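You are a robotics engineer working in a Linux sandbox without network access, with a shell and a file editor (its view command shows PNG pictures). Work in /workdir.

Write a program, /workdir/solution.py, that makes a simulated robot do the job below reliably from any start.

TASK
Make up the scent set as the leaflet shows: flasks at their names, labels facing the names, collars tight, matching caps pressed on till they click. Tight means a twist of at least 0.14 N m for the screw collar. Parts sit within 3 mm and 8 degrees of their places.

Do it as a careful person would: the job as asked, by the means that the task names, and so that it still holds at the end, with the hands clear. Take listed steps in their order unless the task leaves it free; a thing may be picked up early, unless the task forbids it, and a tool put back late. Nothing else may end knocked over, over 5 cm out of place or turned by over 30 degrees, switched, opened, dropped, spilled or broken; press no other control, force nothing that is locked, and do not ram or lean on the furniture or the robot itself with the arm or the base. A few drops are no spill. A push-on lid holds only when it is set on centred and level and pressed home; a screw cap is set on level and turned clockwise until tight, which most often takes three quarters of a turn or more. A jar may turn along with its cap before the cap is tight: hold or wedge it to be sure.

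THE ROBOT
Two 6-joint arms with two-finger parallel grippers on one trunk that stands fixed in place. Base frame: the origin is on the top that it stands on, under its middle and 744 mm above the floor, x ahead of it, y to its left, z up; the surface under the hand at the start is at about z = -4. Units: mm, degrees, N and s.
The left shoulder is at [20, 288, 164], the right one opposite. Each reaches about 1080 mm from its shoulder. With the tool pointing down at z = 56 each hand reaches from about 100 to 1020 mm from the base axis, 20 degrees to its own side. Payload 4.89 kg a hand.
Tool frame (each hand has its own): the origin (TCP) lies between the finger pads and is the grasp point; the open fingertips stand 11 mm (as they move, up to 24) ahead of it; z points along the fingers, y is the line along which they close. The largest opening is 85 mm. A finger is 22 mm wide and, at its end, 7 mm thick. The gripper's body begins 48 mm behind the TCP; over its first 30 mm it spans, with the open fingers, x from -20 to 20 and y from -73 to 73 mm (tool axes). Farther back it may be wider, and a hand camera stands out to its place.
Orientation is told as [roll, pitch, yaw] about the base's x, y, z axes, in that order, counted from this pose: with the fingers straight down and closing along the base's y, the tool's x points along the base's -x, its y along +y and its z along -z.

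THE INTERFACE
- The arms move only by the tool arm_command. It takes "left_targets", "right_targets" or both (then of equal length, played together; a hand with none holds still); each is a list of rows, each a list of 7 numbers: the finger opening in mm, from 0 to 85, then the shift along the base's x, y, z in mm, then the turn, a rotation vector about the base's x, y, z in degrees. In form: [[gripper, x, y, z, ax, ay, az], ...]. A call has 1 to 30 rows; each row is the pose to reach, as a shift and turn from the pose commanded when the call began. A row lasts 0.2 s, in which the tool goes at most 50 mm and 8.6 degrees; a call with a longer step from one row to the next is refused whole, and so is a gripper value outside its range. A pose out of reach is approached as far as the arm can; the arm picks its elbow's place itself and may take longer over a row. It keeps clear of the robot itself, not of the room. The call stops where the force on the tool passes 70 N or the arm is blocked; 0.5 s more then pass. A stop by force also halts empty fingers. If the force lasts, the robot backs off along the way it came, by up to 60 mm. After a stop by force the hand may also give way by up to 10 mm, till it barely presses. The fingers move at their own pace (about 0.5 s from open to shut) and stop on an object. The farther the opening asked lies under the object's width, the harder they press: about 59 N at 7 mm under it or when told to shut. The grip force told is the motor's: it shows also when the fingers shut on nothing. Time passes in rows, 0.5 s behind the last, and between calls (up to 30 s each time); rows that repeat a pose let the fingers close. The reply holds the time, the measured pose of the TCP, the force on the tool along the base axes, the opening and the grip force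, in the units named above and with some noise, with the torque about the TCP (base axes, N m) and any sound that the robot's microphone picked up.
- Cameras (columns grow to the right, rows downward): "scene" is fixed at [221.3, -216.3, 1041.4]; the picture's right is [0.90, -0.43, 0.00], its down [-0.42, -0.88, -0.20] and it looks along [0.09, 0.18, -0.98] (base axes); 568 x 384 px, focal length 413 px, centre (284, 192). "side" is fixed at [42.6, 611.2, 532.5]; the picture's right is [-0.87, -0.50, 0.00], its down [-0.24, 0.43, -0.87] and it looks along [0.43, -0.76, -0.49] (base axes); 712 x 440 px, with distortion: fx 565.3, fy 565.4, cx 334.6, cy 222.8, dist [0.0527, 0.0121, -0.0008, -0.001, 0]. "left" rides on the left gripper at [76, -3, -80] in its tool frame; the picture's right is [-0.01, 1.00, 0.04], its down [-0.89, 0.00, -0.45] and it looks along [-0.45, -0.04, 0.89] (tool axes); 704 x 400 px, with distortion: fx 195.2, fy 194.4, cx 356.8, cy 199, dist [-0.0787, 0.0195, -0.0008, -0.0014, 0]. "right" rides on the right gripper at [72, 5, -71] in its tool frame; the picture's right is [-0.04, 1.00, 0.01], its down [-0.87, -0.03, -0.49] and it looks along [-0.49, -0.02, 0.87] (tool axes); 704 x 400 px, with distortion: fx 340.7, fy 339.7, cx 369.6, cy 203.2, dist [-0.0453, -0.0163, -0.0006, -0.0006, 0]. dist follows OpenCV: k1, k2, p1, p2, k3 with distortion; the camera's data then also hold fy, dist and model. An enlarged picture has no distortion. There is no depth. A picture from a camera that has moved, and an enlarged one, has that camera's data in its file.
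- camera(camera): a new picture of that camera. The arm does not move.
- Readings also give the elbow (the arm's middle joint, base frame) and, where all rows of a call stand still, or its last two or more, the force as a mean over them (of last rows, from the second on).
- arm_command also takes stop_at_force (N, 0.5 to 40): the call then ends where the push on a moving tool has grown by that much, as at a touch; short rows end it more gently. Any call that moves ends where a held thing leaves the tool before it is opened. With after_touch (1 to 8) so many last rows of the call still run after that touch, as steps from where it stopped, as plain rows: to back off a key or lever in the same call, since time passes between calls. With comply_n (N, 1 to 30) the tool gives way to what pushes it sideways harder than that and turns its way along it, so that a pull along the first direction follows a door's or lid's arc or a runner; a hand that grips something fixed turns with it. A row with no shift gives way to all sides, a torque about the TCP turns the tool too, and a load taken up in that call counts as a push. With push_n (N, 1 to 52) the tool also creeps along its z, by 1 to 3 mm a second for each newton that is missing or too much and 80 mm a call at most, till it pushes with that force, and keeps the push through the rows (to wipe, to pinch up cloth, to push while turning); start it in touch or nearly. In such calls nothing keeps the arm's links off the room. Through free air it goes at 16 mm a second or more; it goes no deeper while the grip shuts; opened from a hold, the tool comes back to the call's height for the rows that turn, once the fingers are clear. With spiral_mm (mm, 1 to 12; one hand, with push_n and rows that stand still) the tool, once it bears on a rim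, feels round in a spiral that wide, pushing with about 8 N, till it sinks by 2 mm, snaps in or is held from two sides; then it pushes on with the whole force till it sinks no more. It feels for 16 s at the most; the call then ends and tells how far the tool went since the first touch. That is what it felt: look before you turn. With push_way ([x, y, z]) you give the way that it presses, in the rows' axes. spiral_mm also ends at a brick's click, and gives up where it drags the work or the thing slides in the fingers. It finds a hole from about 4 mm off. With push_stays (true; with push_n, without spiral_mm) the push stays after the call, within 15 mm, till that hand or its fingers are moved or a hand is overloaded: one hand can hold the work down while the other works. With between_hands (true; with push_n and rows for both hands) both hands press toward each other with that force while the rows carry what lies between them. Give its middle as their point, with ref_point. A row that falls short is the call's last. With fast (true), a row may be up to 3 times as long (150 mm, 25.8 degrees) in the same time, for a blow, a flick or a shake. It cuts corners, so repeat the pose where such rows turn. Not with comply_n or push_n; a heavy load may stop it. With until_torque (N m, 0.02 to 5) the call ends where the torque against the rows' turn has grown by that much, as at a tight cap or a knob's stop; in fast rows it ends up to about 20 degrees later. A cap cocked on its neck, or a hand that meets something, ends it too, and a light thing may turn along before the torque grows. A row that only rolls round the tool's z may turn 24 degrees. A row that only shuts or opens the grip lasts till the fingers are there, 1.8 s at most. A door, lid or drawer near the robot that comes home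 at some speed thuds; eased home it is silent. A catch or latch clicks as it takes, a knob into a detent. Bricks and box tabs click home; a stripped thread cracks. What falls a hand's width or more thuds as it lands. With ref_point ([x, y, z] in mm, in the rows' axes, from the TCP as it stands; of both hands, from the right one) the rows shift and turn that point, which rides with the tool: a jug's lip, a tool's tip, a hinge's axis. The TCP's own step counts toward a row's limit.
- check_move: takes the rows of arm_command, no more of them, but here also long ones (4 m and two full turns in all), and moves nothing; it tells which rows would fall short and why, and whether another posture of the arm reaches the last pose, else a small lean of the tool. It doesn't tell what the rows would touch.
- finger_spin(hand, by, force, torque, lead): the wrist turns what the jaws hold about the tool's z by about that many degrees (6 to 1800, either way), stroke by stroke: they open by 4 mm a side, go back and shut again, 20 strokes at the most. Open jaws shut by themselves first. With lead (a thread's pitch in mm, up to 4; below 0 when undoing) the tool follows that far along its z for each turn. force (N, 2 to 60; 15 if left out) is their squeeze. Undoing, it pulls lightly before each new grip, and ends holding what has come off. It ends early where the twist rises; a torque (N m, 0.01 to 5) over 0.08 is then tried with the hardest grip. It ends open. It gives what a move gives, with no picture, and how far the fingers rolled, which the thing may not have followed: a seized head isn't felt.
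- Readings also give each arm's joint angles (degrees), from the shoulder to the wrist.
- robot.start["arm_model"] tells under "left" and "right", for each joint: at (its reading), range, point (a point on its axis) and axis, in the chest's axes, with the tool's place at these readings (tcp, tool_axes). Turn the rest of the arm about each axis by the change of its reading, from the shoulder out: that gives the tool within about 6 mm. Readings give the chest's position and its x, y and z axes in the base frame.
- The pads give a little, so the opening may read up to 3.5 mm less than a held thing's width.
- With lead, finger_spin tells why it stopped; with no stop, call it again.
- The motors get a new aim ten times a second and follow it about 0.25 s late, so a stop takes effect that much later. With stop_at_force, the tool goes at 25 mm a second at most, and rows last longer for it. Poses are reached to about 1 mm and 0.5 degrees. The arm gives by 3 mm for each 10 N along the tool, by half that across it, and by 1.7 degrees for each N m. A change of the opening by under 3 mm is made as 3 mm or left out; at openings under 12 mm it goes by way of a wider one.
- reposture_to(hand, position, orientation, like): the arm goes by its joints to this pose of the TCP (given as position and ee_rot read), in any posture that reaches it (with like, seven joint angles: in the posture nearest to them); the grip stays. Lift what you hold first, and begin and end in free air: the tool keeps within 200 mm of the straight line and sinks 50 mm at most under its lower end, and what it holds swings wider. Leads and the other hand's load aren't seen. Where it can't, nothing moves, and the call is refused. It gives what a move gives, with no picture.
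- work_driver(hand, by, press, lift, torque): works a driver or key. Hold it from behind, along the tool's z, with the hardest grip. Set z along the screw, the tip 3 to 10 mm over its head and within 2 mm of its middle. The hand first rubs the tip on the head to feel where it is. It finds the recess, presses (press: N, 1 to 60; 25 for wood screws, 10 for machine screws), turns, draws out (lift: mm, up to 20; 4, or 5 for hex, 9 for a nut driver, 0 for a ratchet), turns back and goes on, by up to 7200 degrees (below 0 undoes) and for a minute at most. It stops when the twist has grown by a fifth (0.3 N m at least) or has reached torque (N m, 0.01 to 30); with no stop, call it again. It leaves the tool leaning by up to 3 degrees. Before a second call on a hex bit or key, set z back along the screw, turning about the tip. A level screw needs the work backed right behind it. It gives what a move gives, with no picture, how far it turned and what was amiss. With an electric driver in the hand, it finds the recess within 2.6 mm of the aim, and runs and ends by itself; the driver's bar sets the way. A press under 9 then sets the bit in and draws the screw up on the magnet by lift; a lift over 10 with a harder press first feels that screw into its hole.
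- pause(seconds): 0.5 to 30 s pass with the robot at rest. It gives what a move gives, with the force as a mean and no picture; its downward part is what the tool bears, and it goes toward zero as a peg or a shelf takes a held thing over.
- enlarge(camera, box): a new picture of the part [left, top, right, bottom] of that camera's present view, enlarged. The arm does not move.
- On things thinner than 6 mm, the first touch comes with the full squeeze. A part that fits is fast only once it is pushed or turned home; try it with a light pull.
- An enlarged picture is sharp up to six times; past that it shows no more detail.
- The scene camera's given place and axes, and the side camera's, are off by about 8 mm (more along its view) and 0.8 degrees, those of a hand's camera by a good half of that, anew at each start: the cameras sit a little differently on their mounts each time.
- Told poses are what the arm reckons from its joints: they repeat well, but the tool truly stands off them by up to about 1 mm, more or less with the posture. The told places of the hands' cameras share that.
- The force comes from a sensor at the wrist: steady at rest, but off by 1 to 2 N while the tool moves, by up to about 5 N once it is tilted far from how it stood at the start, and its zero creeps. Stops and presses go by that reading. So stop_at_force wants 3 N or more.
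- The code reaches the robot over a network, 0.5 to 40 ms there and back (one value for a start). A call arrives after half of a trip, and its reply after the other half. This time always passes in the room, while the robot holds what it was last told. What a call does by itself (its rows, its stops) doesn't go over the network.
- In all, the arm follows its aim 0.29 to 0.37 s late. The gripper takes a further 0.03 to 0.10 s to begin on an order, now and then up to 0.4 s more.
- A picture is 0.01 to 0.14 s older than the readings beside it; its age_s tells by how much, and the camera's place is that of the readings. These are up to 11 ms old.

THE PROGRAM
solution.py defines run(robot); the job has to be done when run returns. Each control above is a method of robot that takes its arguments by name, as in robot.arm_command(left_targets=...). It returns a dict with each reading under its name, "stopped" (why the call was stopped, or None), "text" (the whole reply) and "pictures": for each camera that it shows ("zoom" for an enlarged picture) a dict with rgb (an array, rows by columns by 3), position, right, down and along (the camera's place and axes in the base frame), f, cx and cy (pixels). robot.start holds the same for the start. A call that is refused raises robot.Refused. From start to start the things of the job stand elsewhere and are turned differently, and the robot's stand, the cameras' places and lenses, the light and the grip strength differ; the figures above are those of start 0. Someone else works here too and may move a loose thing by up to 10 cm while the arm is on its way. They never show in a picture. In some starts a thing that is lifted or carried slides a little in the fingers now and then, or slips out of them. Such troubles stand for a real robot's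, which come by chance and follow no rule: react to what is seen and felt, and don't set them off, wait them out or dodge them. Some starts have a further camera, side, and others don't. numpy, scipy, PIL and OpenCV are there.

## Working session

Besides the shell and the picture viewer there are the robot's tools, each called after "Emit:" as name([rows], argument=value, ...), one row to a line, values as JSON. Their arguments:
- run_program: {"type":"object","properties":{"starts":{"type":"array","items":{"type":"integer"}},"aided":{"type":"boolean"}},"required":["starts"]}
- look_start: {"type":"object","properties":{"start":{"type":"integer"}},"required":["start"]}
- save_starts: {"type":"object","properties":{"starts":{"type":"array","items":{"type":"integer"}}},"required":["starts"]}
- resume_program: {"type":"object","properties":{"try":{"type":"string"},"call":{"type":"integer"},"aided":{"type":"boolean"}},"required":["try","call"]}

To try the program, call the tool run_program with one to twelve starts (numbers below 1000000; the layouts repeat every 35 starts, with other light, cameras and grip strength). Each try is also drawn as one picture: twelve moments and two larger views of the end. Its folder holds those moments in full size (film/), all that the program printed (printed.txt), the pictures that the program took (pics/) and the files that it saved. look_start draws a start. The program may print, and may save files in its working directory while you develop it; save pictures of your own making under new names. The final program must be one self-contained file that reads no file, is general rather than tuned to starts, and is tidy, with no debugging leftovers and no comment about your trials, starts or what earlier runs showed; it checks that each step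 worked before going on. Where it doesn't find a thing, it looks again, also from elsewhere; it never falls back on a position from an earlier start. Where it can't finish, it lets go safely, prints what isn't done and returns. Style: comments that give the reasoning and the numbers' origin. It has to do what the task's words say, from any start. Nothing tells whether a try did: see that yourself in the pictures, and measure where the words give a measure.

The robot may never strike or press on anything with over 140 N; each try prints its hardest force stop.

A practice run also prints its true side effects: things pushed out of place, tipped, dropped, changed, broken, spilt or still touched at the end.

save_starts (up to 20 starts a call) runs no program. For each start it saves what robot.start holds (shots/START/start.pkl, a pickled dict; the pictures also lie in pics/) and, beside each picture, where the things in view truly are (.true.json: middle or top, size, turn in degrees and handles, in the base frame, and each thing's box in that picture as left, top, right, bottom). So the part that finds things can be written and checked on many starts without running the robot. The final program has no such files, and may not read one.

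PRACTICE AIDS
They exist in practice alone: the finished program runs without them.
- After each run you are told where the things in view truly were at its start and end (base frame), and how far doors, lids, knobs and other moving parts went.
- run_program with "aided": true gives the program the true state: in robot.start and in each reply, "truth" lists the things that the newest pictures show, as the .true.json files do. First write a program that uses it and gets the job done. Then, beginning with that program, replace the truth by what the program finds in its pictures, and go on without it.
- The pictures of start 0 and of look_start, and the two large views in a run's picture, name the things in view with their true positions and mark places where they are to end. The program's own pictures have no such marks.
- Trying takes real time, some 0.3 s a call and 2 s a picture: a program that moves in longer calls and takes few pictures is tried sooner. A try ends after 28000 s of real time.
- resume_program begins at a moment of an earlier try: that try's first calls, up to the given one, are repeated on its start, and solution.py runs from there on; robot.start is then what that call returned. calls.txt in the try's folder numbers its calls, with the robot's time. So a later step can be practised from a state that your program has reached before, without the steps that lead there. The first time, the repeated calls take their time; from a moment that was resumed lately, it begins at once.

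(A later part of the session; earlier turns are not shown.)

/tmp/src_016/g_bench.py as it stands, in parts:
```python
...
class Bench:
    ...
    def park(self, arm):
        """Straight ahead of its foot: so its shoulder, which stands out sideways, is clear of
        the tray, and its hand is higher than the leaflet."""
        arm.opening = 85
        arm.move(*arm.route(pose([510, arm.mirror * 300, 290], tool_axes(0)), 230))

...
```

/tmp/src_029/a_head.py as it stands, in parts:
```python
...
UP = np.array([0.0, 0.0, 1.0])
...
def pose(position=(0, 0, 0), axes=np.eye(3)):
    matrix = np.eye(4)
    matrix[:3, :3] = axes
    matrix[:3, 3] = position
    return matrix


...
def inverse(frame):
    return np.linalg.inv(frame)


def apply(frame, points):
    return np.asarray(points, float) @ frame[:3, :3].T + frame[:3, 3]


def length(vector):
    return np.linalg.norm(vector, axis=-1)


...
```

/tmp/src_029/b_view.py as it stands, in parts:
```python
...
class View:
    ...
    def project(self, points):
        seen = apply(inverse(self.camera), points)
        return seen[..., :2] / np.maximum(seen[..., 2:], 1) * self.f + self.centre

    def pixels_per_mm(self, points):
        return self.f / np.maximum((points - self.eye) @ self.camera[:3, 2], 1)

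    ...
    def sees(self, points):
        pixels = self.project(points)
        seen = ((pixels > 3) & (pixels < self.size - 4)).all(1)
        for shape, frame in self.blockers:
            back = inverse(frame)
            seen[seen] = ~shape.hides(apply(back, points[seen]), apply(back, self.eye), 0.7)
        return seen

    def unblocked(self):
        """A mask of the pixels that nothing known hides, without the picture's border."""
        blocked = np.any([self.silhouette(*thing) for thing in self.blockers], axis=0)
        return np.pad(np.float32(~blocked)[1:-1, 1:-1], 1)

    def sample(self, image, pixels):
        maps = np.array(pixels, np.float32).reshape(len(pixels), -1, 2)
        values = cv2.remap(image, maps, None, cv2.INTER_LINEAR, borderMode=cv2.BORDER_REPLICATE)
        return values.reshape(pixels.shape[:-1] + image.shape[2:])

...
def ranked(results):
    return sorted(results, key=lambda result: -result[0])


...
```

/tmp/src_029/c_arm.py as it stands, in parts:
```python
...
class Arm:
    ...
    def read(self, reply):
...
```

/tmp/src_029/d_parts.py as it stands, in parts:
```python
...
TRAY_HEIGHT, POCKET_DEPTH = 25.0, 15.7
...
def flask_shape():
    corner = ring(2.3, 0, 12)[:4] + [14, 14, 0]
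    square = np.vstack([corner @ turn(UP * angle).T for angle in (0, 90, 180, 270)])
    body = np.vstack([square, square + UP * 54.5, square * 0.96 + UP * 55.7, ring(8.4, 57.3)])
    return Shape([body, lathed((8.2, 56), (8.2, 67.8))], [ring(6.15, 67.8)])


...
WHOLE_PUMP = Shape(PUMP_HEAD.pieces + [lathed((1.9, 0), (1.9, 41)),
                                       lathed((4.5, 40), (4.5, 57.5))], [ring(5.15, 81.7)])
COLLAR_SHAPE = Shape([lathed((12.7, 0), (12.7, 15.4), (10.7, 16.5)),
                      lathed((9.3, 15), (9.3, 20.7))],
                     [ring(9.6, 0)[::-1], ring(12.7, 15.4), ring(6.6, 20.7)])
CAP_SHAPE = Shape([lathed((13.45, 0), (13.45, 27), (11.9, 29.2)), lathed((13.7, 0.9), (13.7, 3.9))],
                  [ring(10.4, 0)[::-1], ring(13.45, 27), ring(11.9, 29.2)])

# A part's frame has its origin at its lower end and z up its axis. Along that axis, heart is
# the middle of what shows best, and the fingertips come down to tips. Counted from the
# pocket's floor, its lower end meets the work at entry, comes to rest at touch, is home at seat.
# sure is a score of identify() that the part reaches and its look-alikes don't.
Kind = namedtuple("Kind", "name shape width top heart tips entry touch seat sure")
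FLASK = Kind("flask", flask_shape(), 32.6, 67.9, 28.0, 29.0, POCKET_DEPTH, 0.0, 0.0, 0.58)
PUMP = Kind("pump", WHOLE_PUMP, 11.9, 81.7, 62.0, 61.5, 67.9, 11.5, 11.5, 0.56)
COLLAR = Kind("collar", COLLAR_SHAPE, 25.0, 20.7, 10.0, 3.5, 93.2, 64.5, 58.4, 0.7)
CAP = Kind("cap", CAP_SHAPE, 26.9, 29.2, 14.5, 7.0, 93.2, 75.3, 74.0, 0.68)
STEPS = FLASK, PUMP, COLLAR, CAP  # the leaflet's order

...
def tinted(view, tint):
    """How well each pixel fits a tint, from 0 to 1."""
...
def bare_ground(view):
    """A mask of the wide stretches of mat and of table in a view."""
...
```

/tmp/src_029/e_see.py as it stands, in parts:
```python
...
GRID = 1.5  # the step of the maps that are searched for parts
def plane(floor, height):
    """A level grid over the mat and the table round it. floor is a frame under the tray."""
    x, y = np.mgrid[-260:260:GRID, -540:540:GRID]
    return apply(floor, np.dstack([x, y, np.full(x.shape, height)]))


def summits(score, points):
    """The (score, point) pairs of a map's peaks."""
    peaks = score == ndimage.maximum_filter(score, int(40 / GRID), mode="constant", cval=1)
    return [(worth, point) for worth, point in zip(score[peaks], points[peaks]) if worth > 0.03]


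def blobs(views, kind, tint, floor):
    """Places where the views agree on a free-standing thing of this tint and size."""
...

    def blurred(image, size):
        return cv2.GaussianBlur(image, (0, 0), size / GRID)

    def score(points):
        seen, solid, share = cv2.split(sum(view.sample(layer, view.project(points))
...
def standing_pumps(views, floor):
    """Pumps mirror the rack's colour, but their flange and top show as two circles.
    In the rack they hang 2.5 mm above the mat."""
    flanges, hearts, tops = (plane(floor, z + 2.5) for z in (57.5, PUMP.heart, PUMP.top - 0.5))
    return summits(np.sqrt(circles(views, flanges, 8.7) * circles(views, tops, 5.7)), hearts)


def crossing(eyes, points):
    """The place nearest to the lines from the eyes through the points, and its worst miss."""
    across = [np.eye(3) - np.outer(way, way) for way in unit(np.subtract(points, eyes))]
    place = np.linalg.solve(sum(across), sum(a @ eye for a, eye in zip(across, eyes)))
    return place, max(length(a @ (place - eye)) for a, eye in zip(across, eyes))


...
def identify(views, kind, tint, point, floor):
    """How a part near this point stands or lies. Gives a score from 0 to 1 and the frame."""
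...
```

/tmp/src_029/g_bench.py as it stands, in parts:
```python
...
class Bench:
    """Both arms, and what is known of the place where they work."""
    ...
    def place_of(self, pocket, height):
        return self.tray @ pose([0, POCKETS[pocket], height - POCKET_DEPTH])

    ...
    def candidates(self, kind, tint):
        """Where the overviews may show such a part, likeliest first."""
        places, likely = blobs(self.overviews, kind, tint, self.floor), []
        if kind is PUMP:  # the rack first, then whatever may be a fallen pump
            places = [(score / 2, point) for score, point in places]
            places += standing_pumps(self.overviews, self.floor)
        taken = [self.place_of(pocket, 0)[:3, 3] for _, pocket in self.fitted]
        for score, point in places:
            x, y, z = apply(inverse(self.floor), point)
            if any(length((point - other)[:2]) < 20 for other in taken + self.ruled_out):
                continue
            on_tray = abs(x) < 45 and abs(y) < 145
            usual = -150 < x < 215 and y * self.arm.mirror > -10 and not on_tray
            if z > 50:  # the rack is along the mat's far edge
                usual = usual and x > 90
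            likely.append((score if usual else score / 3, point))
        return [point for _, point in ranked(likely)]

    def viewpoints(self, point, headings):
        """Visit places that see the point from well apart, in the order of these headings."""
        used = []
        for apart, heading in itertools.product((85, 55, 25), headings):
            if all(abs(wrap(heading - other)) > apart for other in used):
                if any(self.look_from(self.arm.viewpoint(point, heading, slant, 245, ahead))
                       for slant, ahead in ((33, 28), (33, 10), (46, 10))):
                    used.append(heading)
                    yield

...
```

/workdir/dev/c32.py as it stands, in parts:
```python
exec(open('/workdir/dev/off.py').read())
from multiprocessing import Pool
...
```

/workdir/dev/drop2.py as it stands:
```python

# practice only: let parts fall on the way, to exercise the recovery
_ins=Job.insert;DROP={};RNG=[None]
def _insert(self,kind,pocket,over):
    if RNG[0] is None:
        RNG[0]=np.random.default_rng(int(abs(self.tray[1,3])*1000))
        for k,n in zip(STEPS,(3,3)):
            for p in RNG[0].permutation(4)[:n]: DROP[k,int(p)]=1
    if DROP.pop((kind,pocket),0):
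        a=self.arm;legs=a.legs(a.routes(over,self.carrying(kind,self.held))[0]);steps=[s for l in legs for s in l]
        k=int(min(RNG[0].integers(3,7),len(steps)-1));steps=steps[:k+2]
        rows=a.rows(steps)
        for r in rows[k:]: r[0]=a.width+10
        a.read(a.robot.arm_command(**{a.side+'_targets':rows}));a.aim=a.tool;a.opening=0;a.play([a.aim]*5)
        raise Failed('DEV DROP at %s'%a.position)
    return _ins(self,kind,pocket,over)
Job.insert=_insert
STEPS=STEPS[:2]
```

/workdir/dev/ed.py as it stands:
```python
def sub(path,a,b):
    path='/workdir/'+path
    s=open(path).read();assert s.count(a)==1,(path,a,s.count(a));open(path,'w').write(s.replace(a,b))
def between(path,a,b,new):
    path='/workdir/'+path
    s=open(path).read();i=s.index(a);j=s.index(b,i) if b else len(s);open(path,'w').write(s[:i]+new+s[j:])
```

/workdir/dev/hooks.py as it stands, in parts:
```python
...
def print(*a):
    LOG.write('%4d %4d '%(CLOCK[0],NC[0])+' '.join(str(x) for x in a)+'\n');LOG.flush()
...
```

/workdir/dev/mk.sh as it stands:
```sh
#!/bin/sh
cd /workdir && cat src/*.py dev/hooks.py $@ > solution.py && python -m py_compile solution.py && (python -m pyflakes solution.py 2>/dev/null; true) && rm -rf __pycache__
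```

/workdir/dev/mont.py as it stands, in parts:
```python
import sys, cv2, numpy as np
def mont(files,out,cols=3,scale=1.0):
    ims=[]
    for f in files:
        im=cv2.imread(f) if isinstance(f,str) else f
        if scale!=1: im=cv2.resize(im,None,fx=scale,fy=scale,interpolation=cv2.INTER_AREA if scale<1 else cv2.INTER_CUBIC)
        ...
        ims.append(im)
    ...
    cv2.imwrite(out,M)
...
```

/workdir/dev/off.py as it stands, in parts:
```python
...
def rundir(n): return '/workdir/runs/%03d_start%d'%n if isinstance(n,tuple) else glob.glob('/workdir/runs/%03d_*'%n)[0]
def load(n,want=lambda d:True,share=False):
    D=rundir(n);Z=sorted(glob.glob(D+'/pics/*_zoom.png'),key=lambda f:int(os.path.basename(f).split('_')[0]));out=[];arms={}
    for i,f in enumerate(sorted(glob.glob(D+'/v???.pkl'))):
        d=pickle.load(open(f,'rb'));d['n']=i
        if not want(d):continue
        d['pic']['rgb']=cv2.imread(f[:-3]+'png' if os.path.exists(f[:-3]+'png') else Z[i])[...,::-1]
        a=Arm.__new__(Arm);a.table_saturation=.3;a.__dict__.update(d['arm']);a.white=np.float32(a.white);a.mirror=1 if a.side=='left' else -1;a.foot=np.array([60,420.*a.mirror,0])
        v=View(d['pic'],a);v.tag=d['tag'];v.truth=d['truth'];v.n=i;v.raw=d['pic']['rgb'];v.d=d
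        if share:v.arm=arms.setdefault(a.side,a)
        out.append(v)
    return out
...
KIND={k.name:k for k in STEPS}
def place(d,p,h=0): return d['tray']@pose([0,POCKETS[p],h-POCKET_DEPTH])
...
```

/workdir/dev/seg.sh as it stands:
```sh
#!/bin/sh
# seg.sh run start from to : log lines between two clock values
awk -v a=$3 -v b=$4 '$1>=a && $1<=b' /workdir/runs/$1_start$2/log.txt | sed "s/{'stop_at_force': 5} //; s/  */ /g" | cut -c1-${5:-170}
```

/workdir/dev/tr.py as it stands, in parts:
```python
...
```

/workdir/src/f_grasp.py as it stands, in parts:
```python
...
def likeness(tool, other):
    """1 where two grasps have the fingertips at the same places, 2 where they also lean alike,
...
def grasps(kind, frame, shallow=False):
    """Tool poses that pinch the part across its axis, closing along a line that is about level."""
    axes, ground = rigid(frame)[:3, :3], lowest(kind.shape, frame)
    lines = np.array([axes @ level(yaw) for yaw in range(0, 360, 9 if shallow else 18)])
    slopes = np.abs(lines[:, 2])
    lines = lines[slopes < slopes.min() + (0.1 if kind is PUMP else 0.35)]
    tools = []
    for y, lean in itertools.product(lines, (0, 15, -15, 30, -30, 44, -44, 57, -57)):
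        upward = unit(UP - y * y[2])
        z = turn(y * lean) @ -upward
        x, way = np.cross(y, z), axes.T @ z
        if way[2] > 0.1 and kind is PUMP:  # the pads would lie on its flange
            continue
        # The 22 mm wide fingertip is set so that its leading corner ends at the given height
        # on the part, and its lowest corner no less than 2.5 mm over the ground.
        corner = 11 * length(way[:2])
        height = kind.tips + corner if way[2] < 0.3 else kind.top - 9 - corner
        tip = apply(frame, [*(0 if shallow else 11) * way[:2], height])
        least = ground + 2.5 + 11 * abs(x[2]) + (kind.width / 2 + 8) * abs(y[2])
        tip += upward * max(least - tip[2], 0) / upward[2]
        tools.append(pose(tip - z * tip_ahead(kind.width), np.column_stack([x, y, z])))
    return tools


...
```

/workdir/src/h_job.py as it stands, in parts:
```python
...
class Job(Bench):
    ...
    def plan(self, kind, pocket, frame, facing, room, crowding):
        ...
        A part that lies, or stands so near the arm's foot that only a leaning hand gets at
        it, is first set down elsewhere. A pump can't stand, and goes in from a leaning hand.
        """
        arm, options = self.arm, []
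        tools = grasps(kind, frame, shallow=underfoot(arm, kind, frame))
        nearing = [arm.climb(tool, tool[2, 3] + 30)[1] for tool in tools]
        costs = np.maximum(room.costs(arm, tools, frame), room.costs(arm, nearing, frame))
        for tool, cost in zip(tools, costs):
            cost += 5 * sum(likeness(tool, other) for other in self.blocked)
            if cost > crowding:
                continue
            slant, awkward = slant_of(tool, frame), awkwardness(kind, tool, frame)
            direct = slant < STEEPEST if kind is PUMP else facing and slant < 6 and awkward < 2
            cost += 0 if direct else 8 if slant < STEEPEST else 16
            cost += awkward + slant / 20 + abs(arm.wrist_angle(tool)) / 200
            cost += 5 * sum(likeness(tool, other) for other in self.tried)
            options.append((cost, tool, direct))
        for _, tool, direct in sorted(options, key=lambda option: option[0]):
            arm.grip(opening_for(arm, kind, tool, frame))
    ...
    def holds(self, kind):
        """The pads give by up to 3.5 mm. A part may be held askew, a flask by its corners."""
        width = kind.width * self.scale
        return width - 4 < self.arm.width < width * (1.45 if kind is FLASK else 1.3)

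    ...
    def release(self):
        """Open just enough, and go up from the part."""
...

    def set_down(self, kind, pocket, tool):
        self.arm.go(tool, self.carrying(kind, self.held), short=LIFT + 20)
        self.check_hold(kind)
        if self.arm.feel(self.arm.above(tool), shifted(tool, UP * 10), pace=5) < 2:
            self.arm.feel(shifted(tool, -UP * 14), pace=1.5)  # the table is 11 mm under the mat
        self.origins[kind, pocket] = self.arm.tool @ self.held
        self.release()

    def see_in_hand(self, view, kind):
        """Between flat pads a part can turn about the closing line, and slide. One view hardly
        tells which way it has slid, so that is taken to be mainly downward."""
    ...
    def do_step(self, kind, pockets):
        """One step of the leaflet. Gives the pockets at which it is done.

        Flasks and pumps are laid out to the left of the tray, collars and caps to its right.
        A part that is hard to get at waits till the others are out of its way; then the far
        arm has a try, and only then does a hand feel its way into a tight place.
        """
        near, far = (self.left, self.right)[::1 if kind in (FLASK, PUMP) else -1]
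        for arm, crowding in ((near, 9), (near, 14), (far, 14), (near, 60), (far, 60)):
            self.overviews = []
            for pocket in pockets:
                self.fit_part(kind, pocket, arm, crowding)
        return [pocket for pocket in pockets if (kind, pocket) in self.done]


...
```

View /workdir/dev/m1.png

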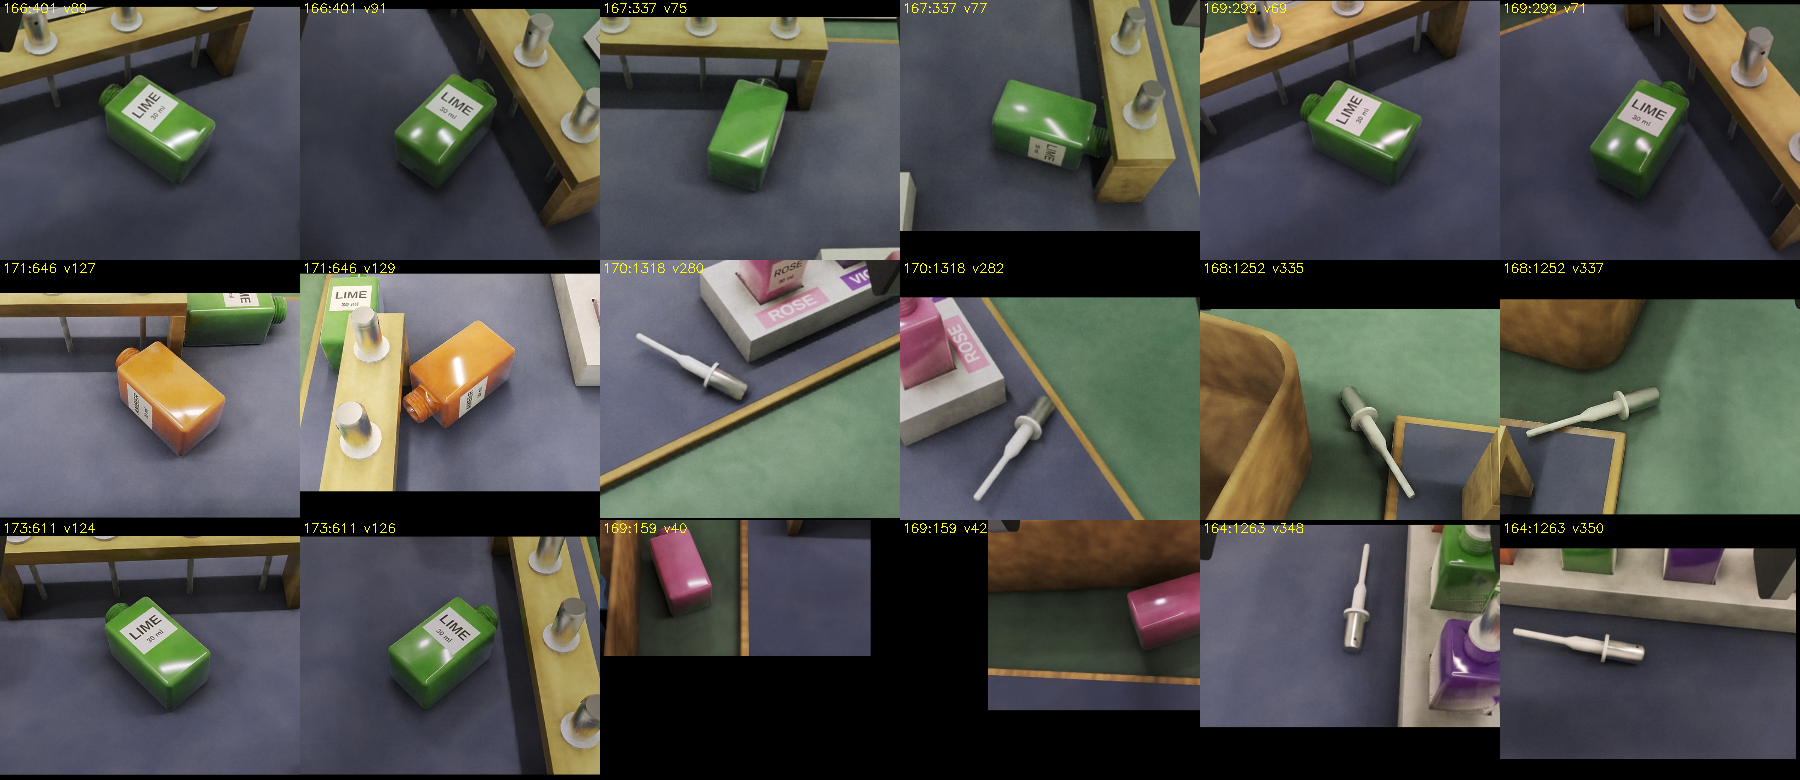

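```bash
cd /workdir && dev/seg.sh 035 167 835 850 150; dev/seg.sh 035 168 1280 1293 150; grep -B8 "tray was not found" runs/035_start168/log.txt | cut -c1-130; python - <<'EOF'
exec(open('/workdir/dev/off.py').read())
import re
ims=[]
for s,p in((165,[477,267,11]),(172,[257,183,21]),(173,[533,411,7]),(168,[508,55,20]),(169,[465,87,12]),(169,[335,-78,14])):
    L=open(rundir((35,s))+'/log.txt').read()
    D=[(i,pickle.load(open(f,'rb'))) for i,f in enumerate(sorted(glob.glob(rundir((35,s))+'/v???.pkl')))]
    ov=[i for i,d in D if d['tags'][0]=='survey' and d['arm']['side']=='left'][-12:]
    V=load((35,s),lambda d:d['n'] in ov);p=np.array(p,float)
    V=sorted([v for v in V if v.sees(p[None])[0]],key=lambda v:length((v.eye-p)[:2]))
    for v in V[:1]:
        c=v.project(p);k=300/(220*v.pixels_per_mm(p))
        im=cv2.warpAffine(v.raw[...,::-1],np.array([[-k,0,150+c[0]*k],[0,-k,130+c[1]*k]]),(300,260),flags=cv2.INTER_CUBIC)
        cv2.putText(im,'%d v%d n%d'%(s,v.n,len(V)),(2,12),0,.42,(0,255,255),1);ims.append(im)
mont(ims,'dev/m1.png',6)
EOF
```

```text
 835 1070 identify flask lime [205, 207] [364.2 290.4 19.0] 0.76 [338.4 297.0 18.0] h76.3 t89.6
 841 1078 plan [389.2 290.7 35.2] y-22 l47 cost 38.9 span 39 -> [363.4 155.7 53.5] y-93 l46 False
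 848 1081 > {} [433.0, 294.6, 125.0] F [-1.2, -0.4, 0.7] w 53.2 {'stopped': 'stopped in row 25 (left hand): the arm was blocked (hand on something out
 848 1081 lime flask: the left arm stopped in row 25 (left hand): the arm was blocked (hand on something outside); the commanded pose is now the measu
 849 1082 > {} [432.8, 294.4, 167.6] F [-1.0, -0.2, 0.4] w 53.2 {'stops so far': 1}
1281 1351 identify pump pale [347, 349] [540.6 394.6 5.9] 0.74 [485.6 367.0 13.7] h116.6 t97.1
1287 1355 plan [561.6 405.0 25.1] y26 l44 cost 52.9 span 12 -> [266.7 14.8 201.4] y-21 l53 True
1292 1358 > {} [615.0, 422.2, 160.3] F [1.3, 0.3, 0.2] w 26.1 {'stopped': 'stopped in row 15 (left hand): the arm was blocked (hand on something outsi
1292 1358 lime pump: the left arm stopped in row 15 (left hand): the arm was blocked (hand on something outside); the commanded pose is now the measur
1293 1359 > {} [614.8, 422.5, 174.9] F [1.5, 0.5, -0.9] w 26.1 {'hardest press of base, trunk or arm so far': '43 N', 'stops so far': 1}
1118 1153   identify pump pale [303, 305] [459.8 176.6  73.8] 0.38 [456.7 159.4  52.5] h-6.0 t2.5
1130 1163   identify pump pale [307, 309] [475.1 321.0  73.8] 0.25 [476.0 323.5   9.0] h-6.1 t5.0
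1144 1173   identify pump pale [311, 313] [533.7 391.5  16.5] 0.71 [485.5 366.8  14.3] h116.5 t97.3
1144 1173 amber pump: the left hand can't get at the pump
1167 1186   match_tray 315 [291.3  39.6  34.7] h-6.1 t0.0 0.76
1182 1224   identify pump pale [322, 324] [540.2 394.3   6.2] 0.74 [485.0 366.9  16.7] h116.5 t97.7
1182 1224 lime pump: the right hand can't get at the pump
1188 1225    > {} [516.0, 393.3, 168.5] F [0.6, 0.2, 1.9] w 84.8 {'right hand out of reach, approached as far as the arm can': 'ro
1189 1234 amber pump: the tray was not found
1193 1235    > {} [516.0, 393.3, 168.5] F [0.5, -0.1, 1.9] w 84.8 {'right hand out of reach, approached as far as the arm can': 'r
1193 1235 amber pump: the tray was not found
1194 1236    > {} [516.0, 393.3, 168.5] F [0.5, -0.1, 2.1] w 84.8 {'right hand out of reach, approached as far as the arm can': 'r
1194 1236 amber pump: the tray was not found
1195 1237    > {} [516.1, 393.3, 168.5] F [0.6, 0.1, 1.9] w 84.8 {'right hand out of reach, approached as far as the arm can': 'ro
1195 1237 amber pump: the tray was not found
1196 1238    > {} [516.0, 393.3, 168.5] F [0.6, -0.2, 1.8] w 84.8 {'right hand out of reach, approached as far as the arm can': 'r
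1196 1238 amber pump: the tray was not found
1197 1239    > {} [516.0, 393.3, 168.5] F [0.5, 0.0, 2.1] w 84.8 {'right hand out of reach, approached as far as the arm can': 'ro
1197 1239 amber pump: the tray was not found
1198 1240    > {} [516.1, 393.3, 168.5] F [0.5, 0.0, 1.8] w 84.8 {'right hand out of reach, approached as far as the arm can': 'ro
1198 1240 amber pump: the tray was not found
```

View /workdir/dev/m1.png

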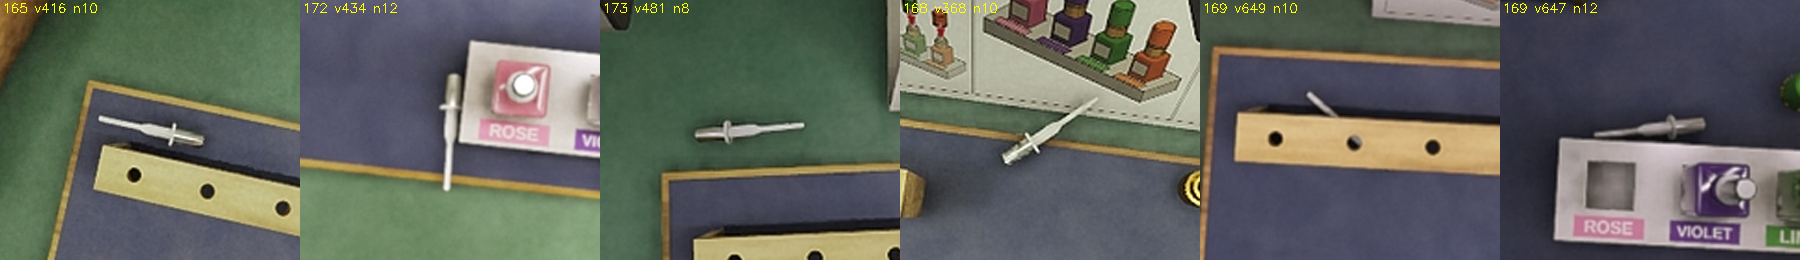

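```bash
cd /workdir && awk '$1>=1182 && $1<=1235' runs/035_start168/log.txt | grep -v "tray was not" | cut -c1-330 | sed -n '1p;8,12p'; python - <<'EOF'
import re,glob,collections
R=[]
for f in glob.glob('/workdir/runs/02[5-9]_*/log.txt')+glob.glob('/workdir/runs/03*/log.txt'):
    P=None
    for l in open(f):
        if m:=re.search(r'plan \[(.*?)\] y(\S+) l(\S+) cost (\S+)',l): P=float(m[4])
        elif P is not None and re.search(r'pick w|met something|blocked|don.t hold',l): R.append((P,'pick w' in l));P=None
for lo,hi in((0,2),(2,5),(5,9),(9,14),(14,20),(20,30),(30,99)):
    r=[ok for c,ok in R if lo<=c<hi];print(lo,hi,sum(r),'/',len(r))
EOF
cat > dev/c33.py <<'EOF'
exec(open('/workdir/dev/off.py').read())
from multiprocessing import Pool
cv2.setNumThreads(1)
def fallen2(views, floor, size=11, blur=12, z=2):
    points, streaks, count = plane(floor, z), 0, 0
    for view in views:
        layers = np.dstack([view.unblocked(), bare_ground(view), tinted(view, "pale")])
        seen, ground, pale = cv2.split(view.sample(layers, view.project(points)))
        streak = cv2.morphologyEx(ground, cv2.MORPH_BLACKHAT, np.ones((size, size)))
        streaks, count = streaks + seen * streak * pale, count + seen
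    return summits(4*cv2.GaussianBlur(streaks / np.maximum(count, 2), (0, 0), blur / GRID), points)
def surveys(rs):
    D=[pickle.load(open(f,'rb')) for f in sorted(glob.glob(rundir(rs)+'/v???.pkl'))];G=[]
    for i,d in enumerate(D):
        if d['tags'][0]=='survey' and d['arm']['side']=='left':
            if G and G[-1][-1]==i-1:G[-1].append(i)
            else:G.append([i])
    seen=Counter()
    for g in G:
        T={tuple(t['centre']):t['tilt'] for i in g for t in (D[i]['truth']['things'] if isinstance(D[i]['truth'],dict) else D[i]['truth']) if t['name']=='spray pump'}
        L=tuple(sorted(c for c,t in T.items() if t>60));seen[L]+=1
        if L and seen[L]<=2: yield rs,g,L
def one(a):
    rs,g,L=a;V=load(rs,lambda d:d['n'] in g);floor=V[0].d['tray']@pose(-UP*25);out=[]
    C=[ranked([(s/2,p) for s,p in blobs(V,PUMP,'pale',floor)]),ranked(fallen2(V,floor))]
    for c in L:
        o='%d %s'%(rs[1],np.int32(c))
        for P in C:
            r=[(i,s,length((p-c)[:2])) for i,(s,p) in enumerate(P) if length((p-c)[:2])<32]
            f=[s for s,p in P if all(length((p-k)[:2])>40 for k in L)]
            o+=' | '+('#%d %.2f d%.0f'%r[0] if r else '-')+' f%.2f'%(f[0] if f else 0)
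        out.append(o+' | '+' '.join('%.2f'%s for s,_ in ranked(standing_pumps(V,floor))[:4]))
    return out
if __name__=='__main__':
    A=[a for d in sorted(glob.glob('/workdir/runs/035_*')) for a in surveys((35,int(d.split('start')[1])))]
    with Pool(2) as p:
        for o in p.map(one,A): print(*o,sep='\n')
EOF
timeout 560 python dev/c33.py
```

```text
1182 1224   identify pump pale [322, 324] [540.2 394.3   6.2] 0.74 [485.0 366.9  16.7] h116.5 t97.7
1197 1239    > {} [516.0, 393.3, 168.5] F [0.5, 0.0, 2.1] w 84.8 {'right hand out of reach, approached as far as the arm can': 'row 1 (row 1: the arm would meet the other arm; short by 6.0 mm and 0.0 degrees)'}
1198 1240    > {} [516.1, 393.3, 168.5] F [0.5, 0.0, 1.8] w 84.8 {'right hand out of reach, approached as far as the arm can': 'row 1 (row 1: the arm would meet the other arm; short by 6.0 mm and 0.0 degrees)'}
1199 1241    > {} [516.0, 393.3, 168.5] F [0.5, 0.0, 2.0] w 84.8 {'right hand out of reach, approached as far as the arm can': 'row 1 (row 1: the arm would meet the other arm; short by 6.0 mm and 0.0 degrees)'}
1221 1261   match_tray 328 [290.6  39.9  34.4] h-6.0 t0.0 0.79
0 2 772 / 790
2 5 210 / 222
5 9 99 / 143
9 14 7 / 19
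14 20 0 / 4
20 30 0 / 2
30 99 0 / 13
164 [ 363 -130   19] | #0 0.17 d30 f0.14 | #0 1.39 d13 f0.37 | 0.58 0.33 0.29 0.28
164 [ 363 -130   19] | #0 0.17 d16 f0.14 | #0 1.46 d13 f0.36 | 0.34 0.28 0.27 0.27
164 [367  28  17] | #0 0.21 d20 f0.14 | #0 1.44 d15 f0.39 | 0.33 0.33 0.29 0.27
165 [477 267  11] | #5 0.10 d16 f0.13 | #0 0.35 d26 f0.34 | 0.33 0.32 0.29 0.24
165 [477 267  11] | #20 0.06 d32 f0.12 | #0 0.76 d10 f0.41 | 0.38 0.32 0.28 0.26
166 [343  59  16] | #0 0.20 d18 f0.12 | #0 1.41 d18 f0.31 | 0.52 0.48 0.47 0.47
166 [343  59  16] | #0 0.19 d17 f0.12 | #0 1.43 d17 f0.31 | 0.48 0.48 0.32 0.28
166 [403  20  16] | #1 0.14 d1 f0.12 | #1 1.14 d4 f0.31 | 0.48 0.48 0.32 0.28
167 [443 207  13] | #1 0.17 d15 f0.26 | #0 0.95 d6 f0.54 | 0.36 0.36 0.28 0.24
167 [443 207  13] | #1 0.17 d14 f0.26 | #0 1.20 d13 f0.52 | 0.36 0.29 0.26 0.25
168 [522 385  10] | #0 0.17 d13 f0.16 | #0 0.96 d12 f0.45 | 0.39 0.37 0.34 0.31
168 [508  55  20] | #2 0.15 d30 f0.16 | #1 0.64 d8 f0.43 | 0.40 0.32 0.28 0.26
168 [522 385  10] | #0 0.17 d13 f0.16 | #0 0.96 d12 f0.43 | 0.40 0.32 0.28 0.26
168 [508  55  20] | #2 0.15 d30 f0.17 | #1 0.65 d10 f0.42 | 0.42 0.36 0.30 0.28
168 [522 385  10] | #1 0.17 d12 f0.17 | #0 0.96 d11 f0.42 | 0.42 0.36 0.30 0.28
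169 [447   2  76] | #3 0.09 d24 f0.10 | #21 0.12 d27 f0.33 | 0.49 0.35 0.26 0.24
169 [ 426 -132   14] | #0 0.27 d16 f0.13 | #0 1.41 d13 f0.34 | 0.28 0.27 0.26 0.25
169 [465  87  12] | #1 0.15 d29 f0.13 | #2 0.29 d18 f0.34 | 0.28 0.27 0.26 0.25
169 [377 -78  14] | #0 0.25 d18 f0.13 | #0 1.43 d19 f0.34 | 0.33 0.27 0.25 0.23
169 [465  87  12] | #1 0.15 d18 f0.13 | #4 0.29 d15 f0.34 | 0.33 0.27 0.25 0.23
169 [335 -78  14] | #8 0.07 d21 f0.13 | - f0.36 | 0.29 0.28 0.24 0.24
169 [465  87  12] | #0 0.16 d29 f0.13 | #3 0.29 d16 f0.36 | 0.29 0.28 0.24 0.24
169 [335 -78  14] | #11 0.07 d18 f0.12 | #0 0.71 d32 f0.36 | 0.40 0.39 0.36 0.35
169 [465  87  12] | #0 0.17 d29 f0.12 | #1 0.45 d23 f0.36 | 0.40 0.39 0.36 0.35
170 [433  27  17] | #0 0.27 d17 f0.21 | #0 1.47 d17 f0.45 | 0.46 0.42 0.39 0.35
170 [424  49  17] | #1 0.21 d17 f0.20 | #0 1.68 d15 f0.45 | 0.41 0.31 0.30 0.23
170 [432  27  17] | #0 0.23 d30 f0.20 | #0 1.68 d21 f0.45 | 0.41 0.31 0.30 0.23
170 [424  49  17] | #1 0.21 d17 f0.21 | #0 1.45 d17 f0.43 | 0.28 0.28 0.23 0.22
170 [432  27  17] | #0 0.23 d20 f0.21 | #0 1.45 d23 f0.43 | 0.28 0.28 0.23 0.22
170 [279 144  17] | #1 0.19 d16 f0.20 | #0 1.49 d16 f0.42 | 0.35 0.26 0.24 0.23
170 [279 144  17] | #1 0.19 d16 f0.20 | #0 1.49 d16 f0.44 | 0.35 0.27 0.26 0.23
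171 [517 209   4] | #38 0.06 d21 f0.19 | #1 0.48 d2 f0.51 | 0.34 0.33 0.32 0.24
171 [429 382  73] | - f0.19 | - f0.55 | 0.33 0.25 0.24 0.22
171 [517 209   4] | #43 0.06 d19 f0.19 | #2 0.49 d1 f0.55 | 0.33 0.25 0.24 0.22
171 [429 382  72] | - f0.18 | - f0.53 | 0.26 0.23 0.22 0.21
171 [517 209   4] | #42 0.06 d19 f0.18 | #2 0.49 d2 f0.53 | 0.26 0.23 0.22 0.21
171 [429 382  72] | #11 0.09 d8 f0.24 | - f0.57 | 0.25 0.24 0.24 0.23
171 [517 209   4] | #22 0.07 d16 f0.24 | #2 0.53 d10 f0.57 | 0.25 0.24 0.24 0.23
172 [374 263  21] | #0 0.28 d18 f0.13 | #0 1.39 d14 f0.29 | 0.43 0.41 0.34 0.27
172 [374 263  21] | #0 0.28 d18 f0.13 | #0 1.36 d15 f0.28 | 0.39 0.32 0.26 0.26
172 [257 183  21] | #7 0.08 d3 f0.15 | #0 0.38 d30 f0.29 | 0.28 0.26 0.25 0.25
172 [257 183  21] | #6 0.09 d16 f0.12 | - f0.38 | 0.28 0.27 0.26 0.25
173 [533 411   7] | #0 0.19 d15 f0.14 | #0 1.06 d12 f0.31 | 0.46 0.43 0.29 0.27
173 [533 411   7] | #0 0.16 d15 f0.14 | #0 1.03 d12 f0.31 | 0.41 0.29 0.28 0.28
```

```bash
cd /workdir && cp -r src /tmp/src_031 && cat > /tmp/e.py <<'EOF'
exec(open('/workdir/dev/ed.py').read())
# grips from the other end
between('src/d_parts.py',"# A part's frame has its origin","STEPS =",'''# A part's frame has its origin at its lower end and z up its axis. Along that axis, heart is
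# the middle of what shows best; the fingertips come down to tips, or from below up to heel.
# Counted from the pocket's floor, its lower end meets the work at entry, comes to rest at touch
# and is home at seat. sure is a score of identify() that it reaches and its look-alikes don't.
Kind = namedtuple("Kind", "name shape width top heart tips heel entry touch seat sure")
FLASK = Kind("flask", flask_shape(), 32.6, 67.9, 28.0, 29.0, 28.0, POCKET_DEPTH, 0.0, 0.0, 0.58)
PUMP = Kind("pump", WHOLE_PUMP, 11.9, 81.7, 62.0, 61.5, 54.5, 67.9, 11.5, 11.5, 0.56)
COLLAR = Kind("collar", COLLAR_SHAPE, 25.0, 20.7, 10.0, 3.5, 14.0, 93.2, 64.5, 58.4, 0.7)
CAP = Kind("cap", CAP_SHAPE, 26.9, 29.2, 14.5, 7.0, 20.0, 93.2, 75.3, 74.0, 0.68)
''')
sub('src/f_grasp.py','''        if way[2] > 0.1 and kind is PUMP:  # the pads would lie on its flange
            continue
''','')
sub('src/f_grasp.py','kind.tips + corner if way[2] < 0.3 else kind.top - 9 - corner','kind.tips + corner if way[2] < 0.08 else kind.heel - corner')
sub('src/h_job.py','''        """The pads give by up to 3.5 mm. A part may be held askew, a flask by its corners."""
        width = kind.width * self.scale
        return width - 4 <''','''        """The pads give by up to 3.5 mm, and a pump's body is 3 mm thinner than its head.
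        A part may be held askew, a flask by its corners."""
        width = kind.width * self.scale
        return width - 6 <''')
# fallen pumps
sub('src/e_see.py','''def crossing(eyes''','''def fallen_pumps(views, floor):
    """A pump that lies is a pale streak, under 16 mm wide, with bare ground on both sides.
    The scores are scaled to match those of standing_pumps: 0.3 is about the most by chance."""
    points, streaks, count = plane(floor, 2), 0, 0
    for view in views:
        layers = np.dstack([view.unblocked(), bare_ground(view), tinted(view, "pale")])
        seen, ground, pale = cv2.split(view.sample(layers, view.project(points)))
        streak = cv2.morphologyEx(ground, cv2.MORPH_BLACKHAT, np.ones((11, 11)))
        streaks, count = streaks + seen * streak * pale, count + seen
    return summits(2.4 * blurred(streaks / np.maximum(count, 2), 12), points)


def crossing(eyes''')
sub('src/e_see.py','''    def blurred(image, size):
        return cv2.GaussianBlur(image, (0, 0), size / GRID)

''','')
sub('src/e_see.py','''def summits(score''','''def blurred(score, size):
    return cv2.GaussianBlur(score, (0, 0), size / GRID)


def summits(score''')
between('src/g_bench.py','''        places, likely = blobs(''','    def viewpoints','''        def weighed(score, point):
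            x, y, _ = apply(inverse(self.floor), point)
            on_tray = abs(x) < 45 and abs(y) < 145
            nearest = 90 if kind is PUMP else -150  # the rack is along the mat's far edge
            usual = nearest < x < 215 and y * self.arm.mirror > -10 and not on_tray
            return score if usual else score / 3, point

        if kind is PUMP:
            places = [weighed(*place) for place in standing_pumps(self.overviews, self.floor)]
            places += fallen_pumps(self.overviews, self.floor)
        else:
            places = [weighed(*place) for place in blobs(self.overviews, kind, tint, self.floor)]
        known = self.ruled_out + [self.place_of(pocket, 0)[:3, 3] for _, pocket in self.fitted]
        return [point for _, point in ranked(places)
                if all(length((point - other)[:2]) > 20 for other in known)]

''')
# never the same blocked way twice; no grasp that is seen to touch
sub('src/h_job.py','''            cost += 5 * sum(likeness(tool, other) for other in self.blocked)
            if cost > crowding:
''','''            if cost > crowding or any(likeness(tool, other) > 1 for other in self.blocked):
''')
sub('src/h_job.py','''        A part that is hard to get at waits till the others are out of its way; then the far
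        arm has a try, and only then does a hand feel its way into a tight place.
''','''        A part that is hard to get at waits till the others are out of its way. Then the far
        arm looks for it too; what that finds but can't fetch goes back to the near one.
''')
sub('src/h_job.py','((near, 9), (near, 14), (far, 14), (near, 60), (far, 60))','((near, 9), (near, 14), (far, 14), (near, 17))')
sub('src/h_job.py','''            self.release()
            self.arm.park()
''','''            self.release()
        with contextlib.suppress(Failed):
            self.arm.park()
''')
EOF
python /tmp/e.py; awk 'length>100' src/*.py
cat > dev/c34.py <<'EOF'
"""ranks of true pumps among Bench.candidates"""
exec(open('/workdir/dev/off.py').read())
from multiprocessing import Pool
cv2.setNumThreads(1)
def things(d): return d['truth']['things'] if isinstance(d['truth'],dict) else d['truth']
def surveys(rs):
    D=[pickle.load(open(f,'rb')) for f in sorted(glob.glob(rundir(rs)+'/v???.pkl'))];G=[]
    for i,d in enumerate(D):
        if d['tags'][0]=='survey' and d['arm']['side']=='left':
            if G and G[-1][-1]==i-1:G[-1].append(i)
            else:G.append([i])
    seen=set()
    for g in G:
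        d=D[g[0]]
        if sum(k=='flask' for k,_ in d['fitted'])<3+(rs[0]<35): continue
        L=tuple(sorted({(tuple(t['centre']),t['tilt']>60) for i in g for t in things(D[i]) if t['name']=='spray pump' and min(length((place(d,p)[:3,3]-t['centre'])[:2]) for p in range(4))>8}))
        if L and L not in seen: seen.add(L);yield rs,g,L
def one(a):
    rs,g,L=a;V=load(rs,lambda d:d['n'] in g);d=V[0].d
    b=Bench.__new__(Bench);b.tray=d['tray'];b.overviews=V;b.arm=V[0].arm;b.ruled_out=[];b.fitted=[(KIND[k],p) for k,p in d['fitted']]
    C=b.candidates(PUMP,'pale')
    return '%d:'%rs[1]+','.join(sorted(str(next((i for i,p in enumerate(C) if length((p-c)[:2])<(32 if f else 8)),'-'))+'f'*f for c,f in L))
if __name__=='__main__':
    for r in (28,30,35):
        A=[a for d in sorted(glob.glob('/workdir/runs/%03d_*'%r)) for a in surveys((r,int(d.split('start')[1])))]
        with Pool(2) as p: print(r,*p.map(one,A))
EOF
timeout 570 python dev/c34.py
```

```text
28 100:0,1,2,3 101:0,3,4,6 102:0,1,2,3 103:0,1,2,3 75:0,1,2,3 87:0,1,3,4 91:0,1,2,3 93:0,1,2,3 94:0,1,2,4 95:0,1,2,3
30 140:0,1,2,3 140:0 141:0,1,2,3 142:0,1,2,3 143:0,1,2,3 144:0,1,2,3 145:0,1,2,3 146:0,1,2,3 147:0,1,3,4 148:0,1,2,3 149:0,1,2,3 150:0,1,2,4 151:0,1,2,3
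35 164:0,1,2,3 164:0,1,2,3 164:0f,1 164:0f 164:0f 165:0,1,2,3 165:0,1,2,3 165:0,1,2 165:0f 166:0,1,2,3 166:0f,1,2,3 166:0f,1f,2 167:0,1,2,3 167:0,1,2,3 167:0f,1,2 167:0f,1 168:0,1,2,3 168:0f,1,2 168:0f,1f 169:0,1,2,3 169:0,1,1f 169:0f,4f 169:0f,5f 169:153f,5f 170:0,1,2,3 170:0f,1,2,3 170:0f,0f,1 170:0f,0f 170:0f 171:1,2,3,5 171:1,2,3,4 171:0,1,2,4f 171:0,23f,3f 171:2f,41f 172:0,1,2,3 172:0f,1,2,3 172:0f,1,2 172:0f 173:0,1,2,3 173:0f,1,2 173:0f,1 173:0f
```

```bash
cd /workdir && dev/mk.sh dev/drop2.py && cat > dev/sum2.sh <<'EOF'
#!/bin/sh
for d in /workdir/runs/$1_*; do echo "== $(basename $d) $(grep -c '===== .* True' $d/log.txt) parts, $(grep -c 'DEV DROP' $d/log.txt) drops"; grep -E "^ *[0-9]+ +[0-9]+ [A-Za-z]|Error" $d/log.txt | grep -vE "Not done|DEV DROP|VERDICT OK" | awk '{$2="";print}' | cut -c1-90 | awk '{k=$0;sub(/^[0-9]+/,"",k)} k!=p{print} {p=k}' | head -${2:-8}; done
EOF
chmod +x dev/sum2.sh
```

```text
(no output)
```

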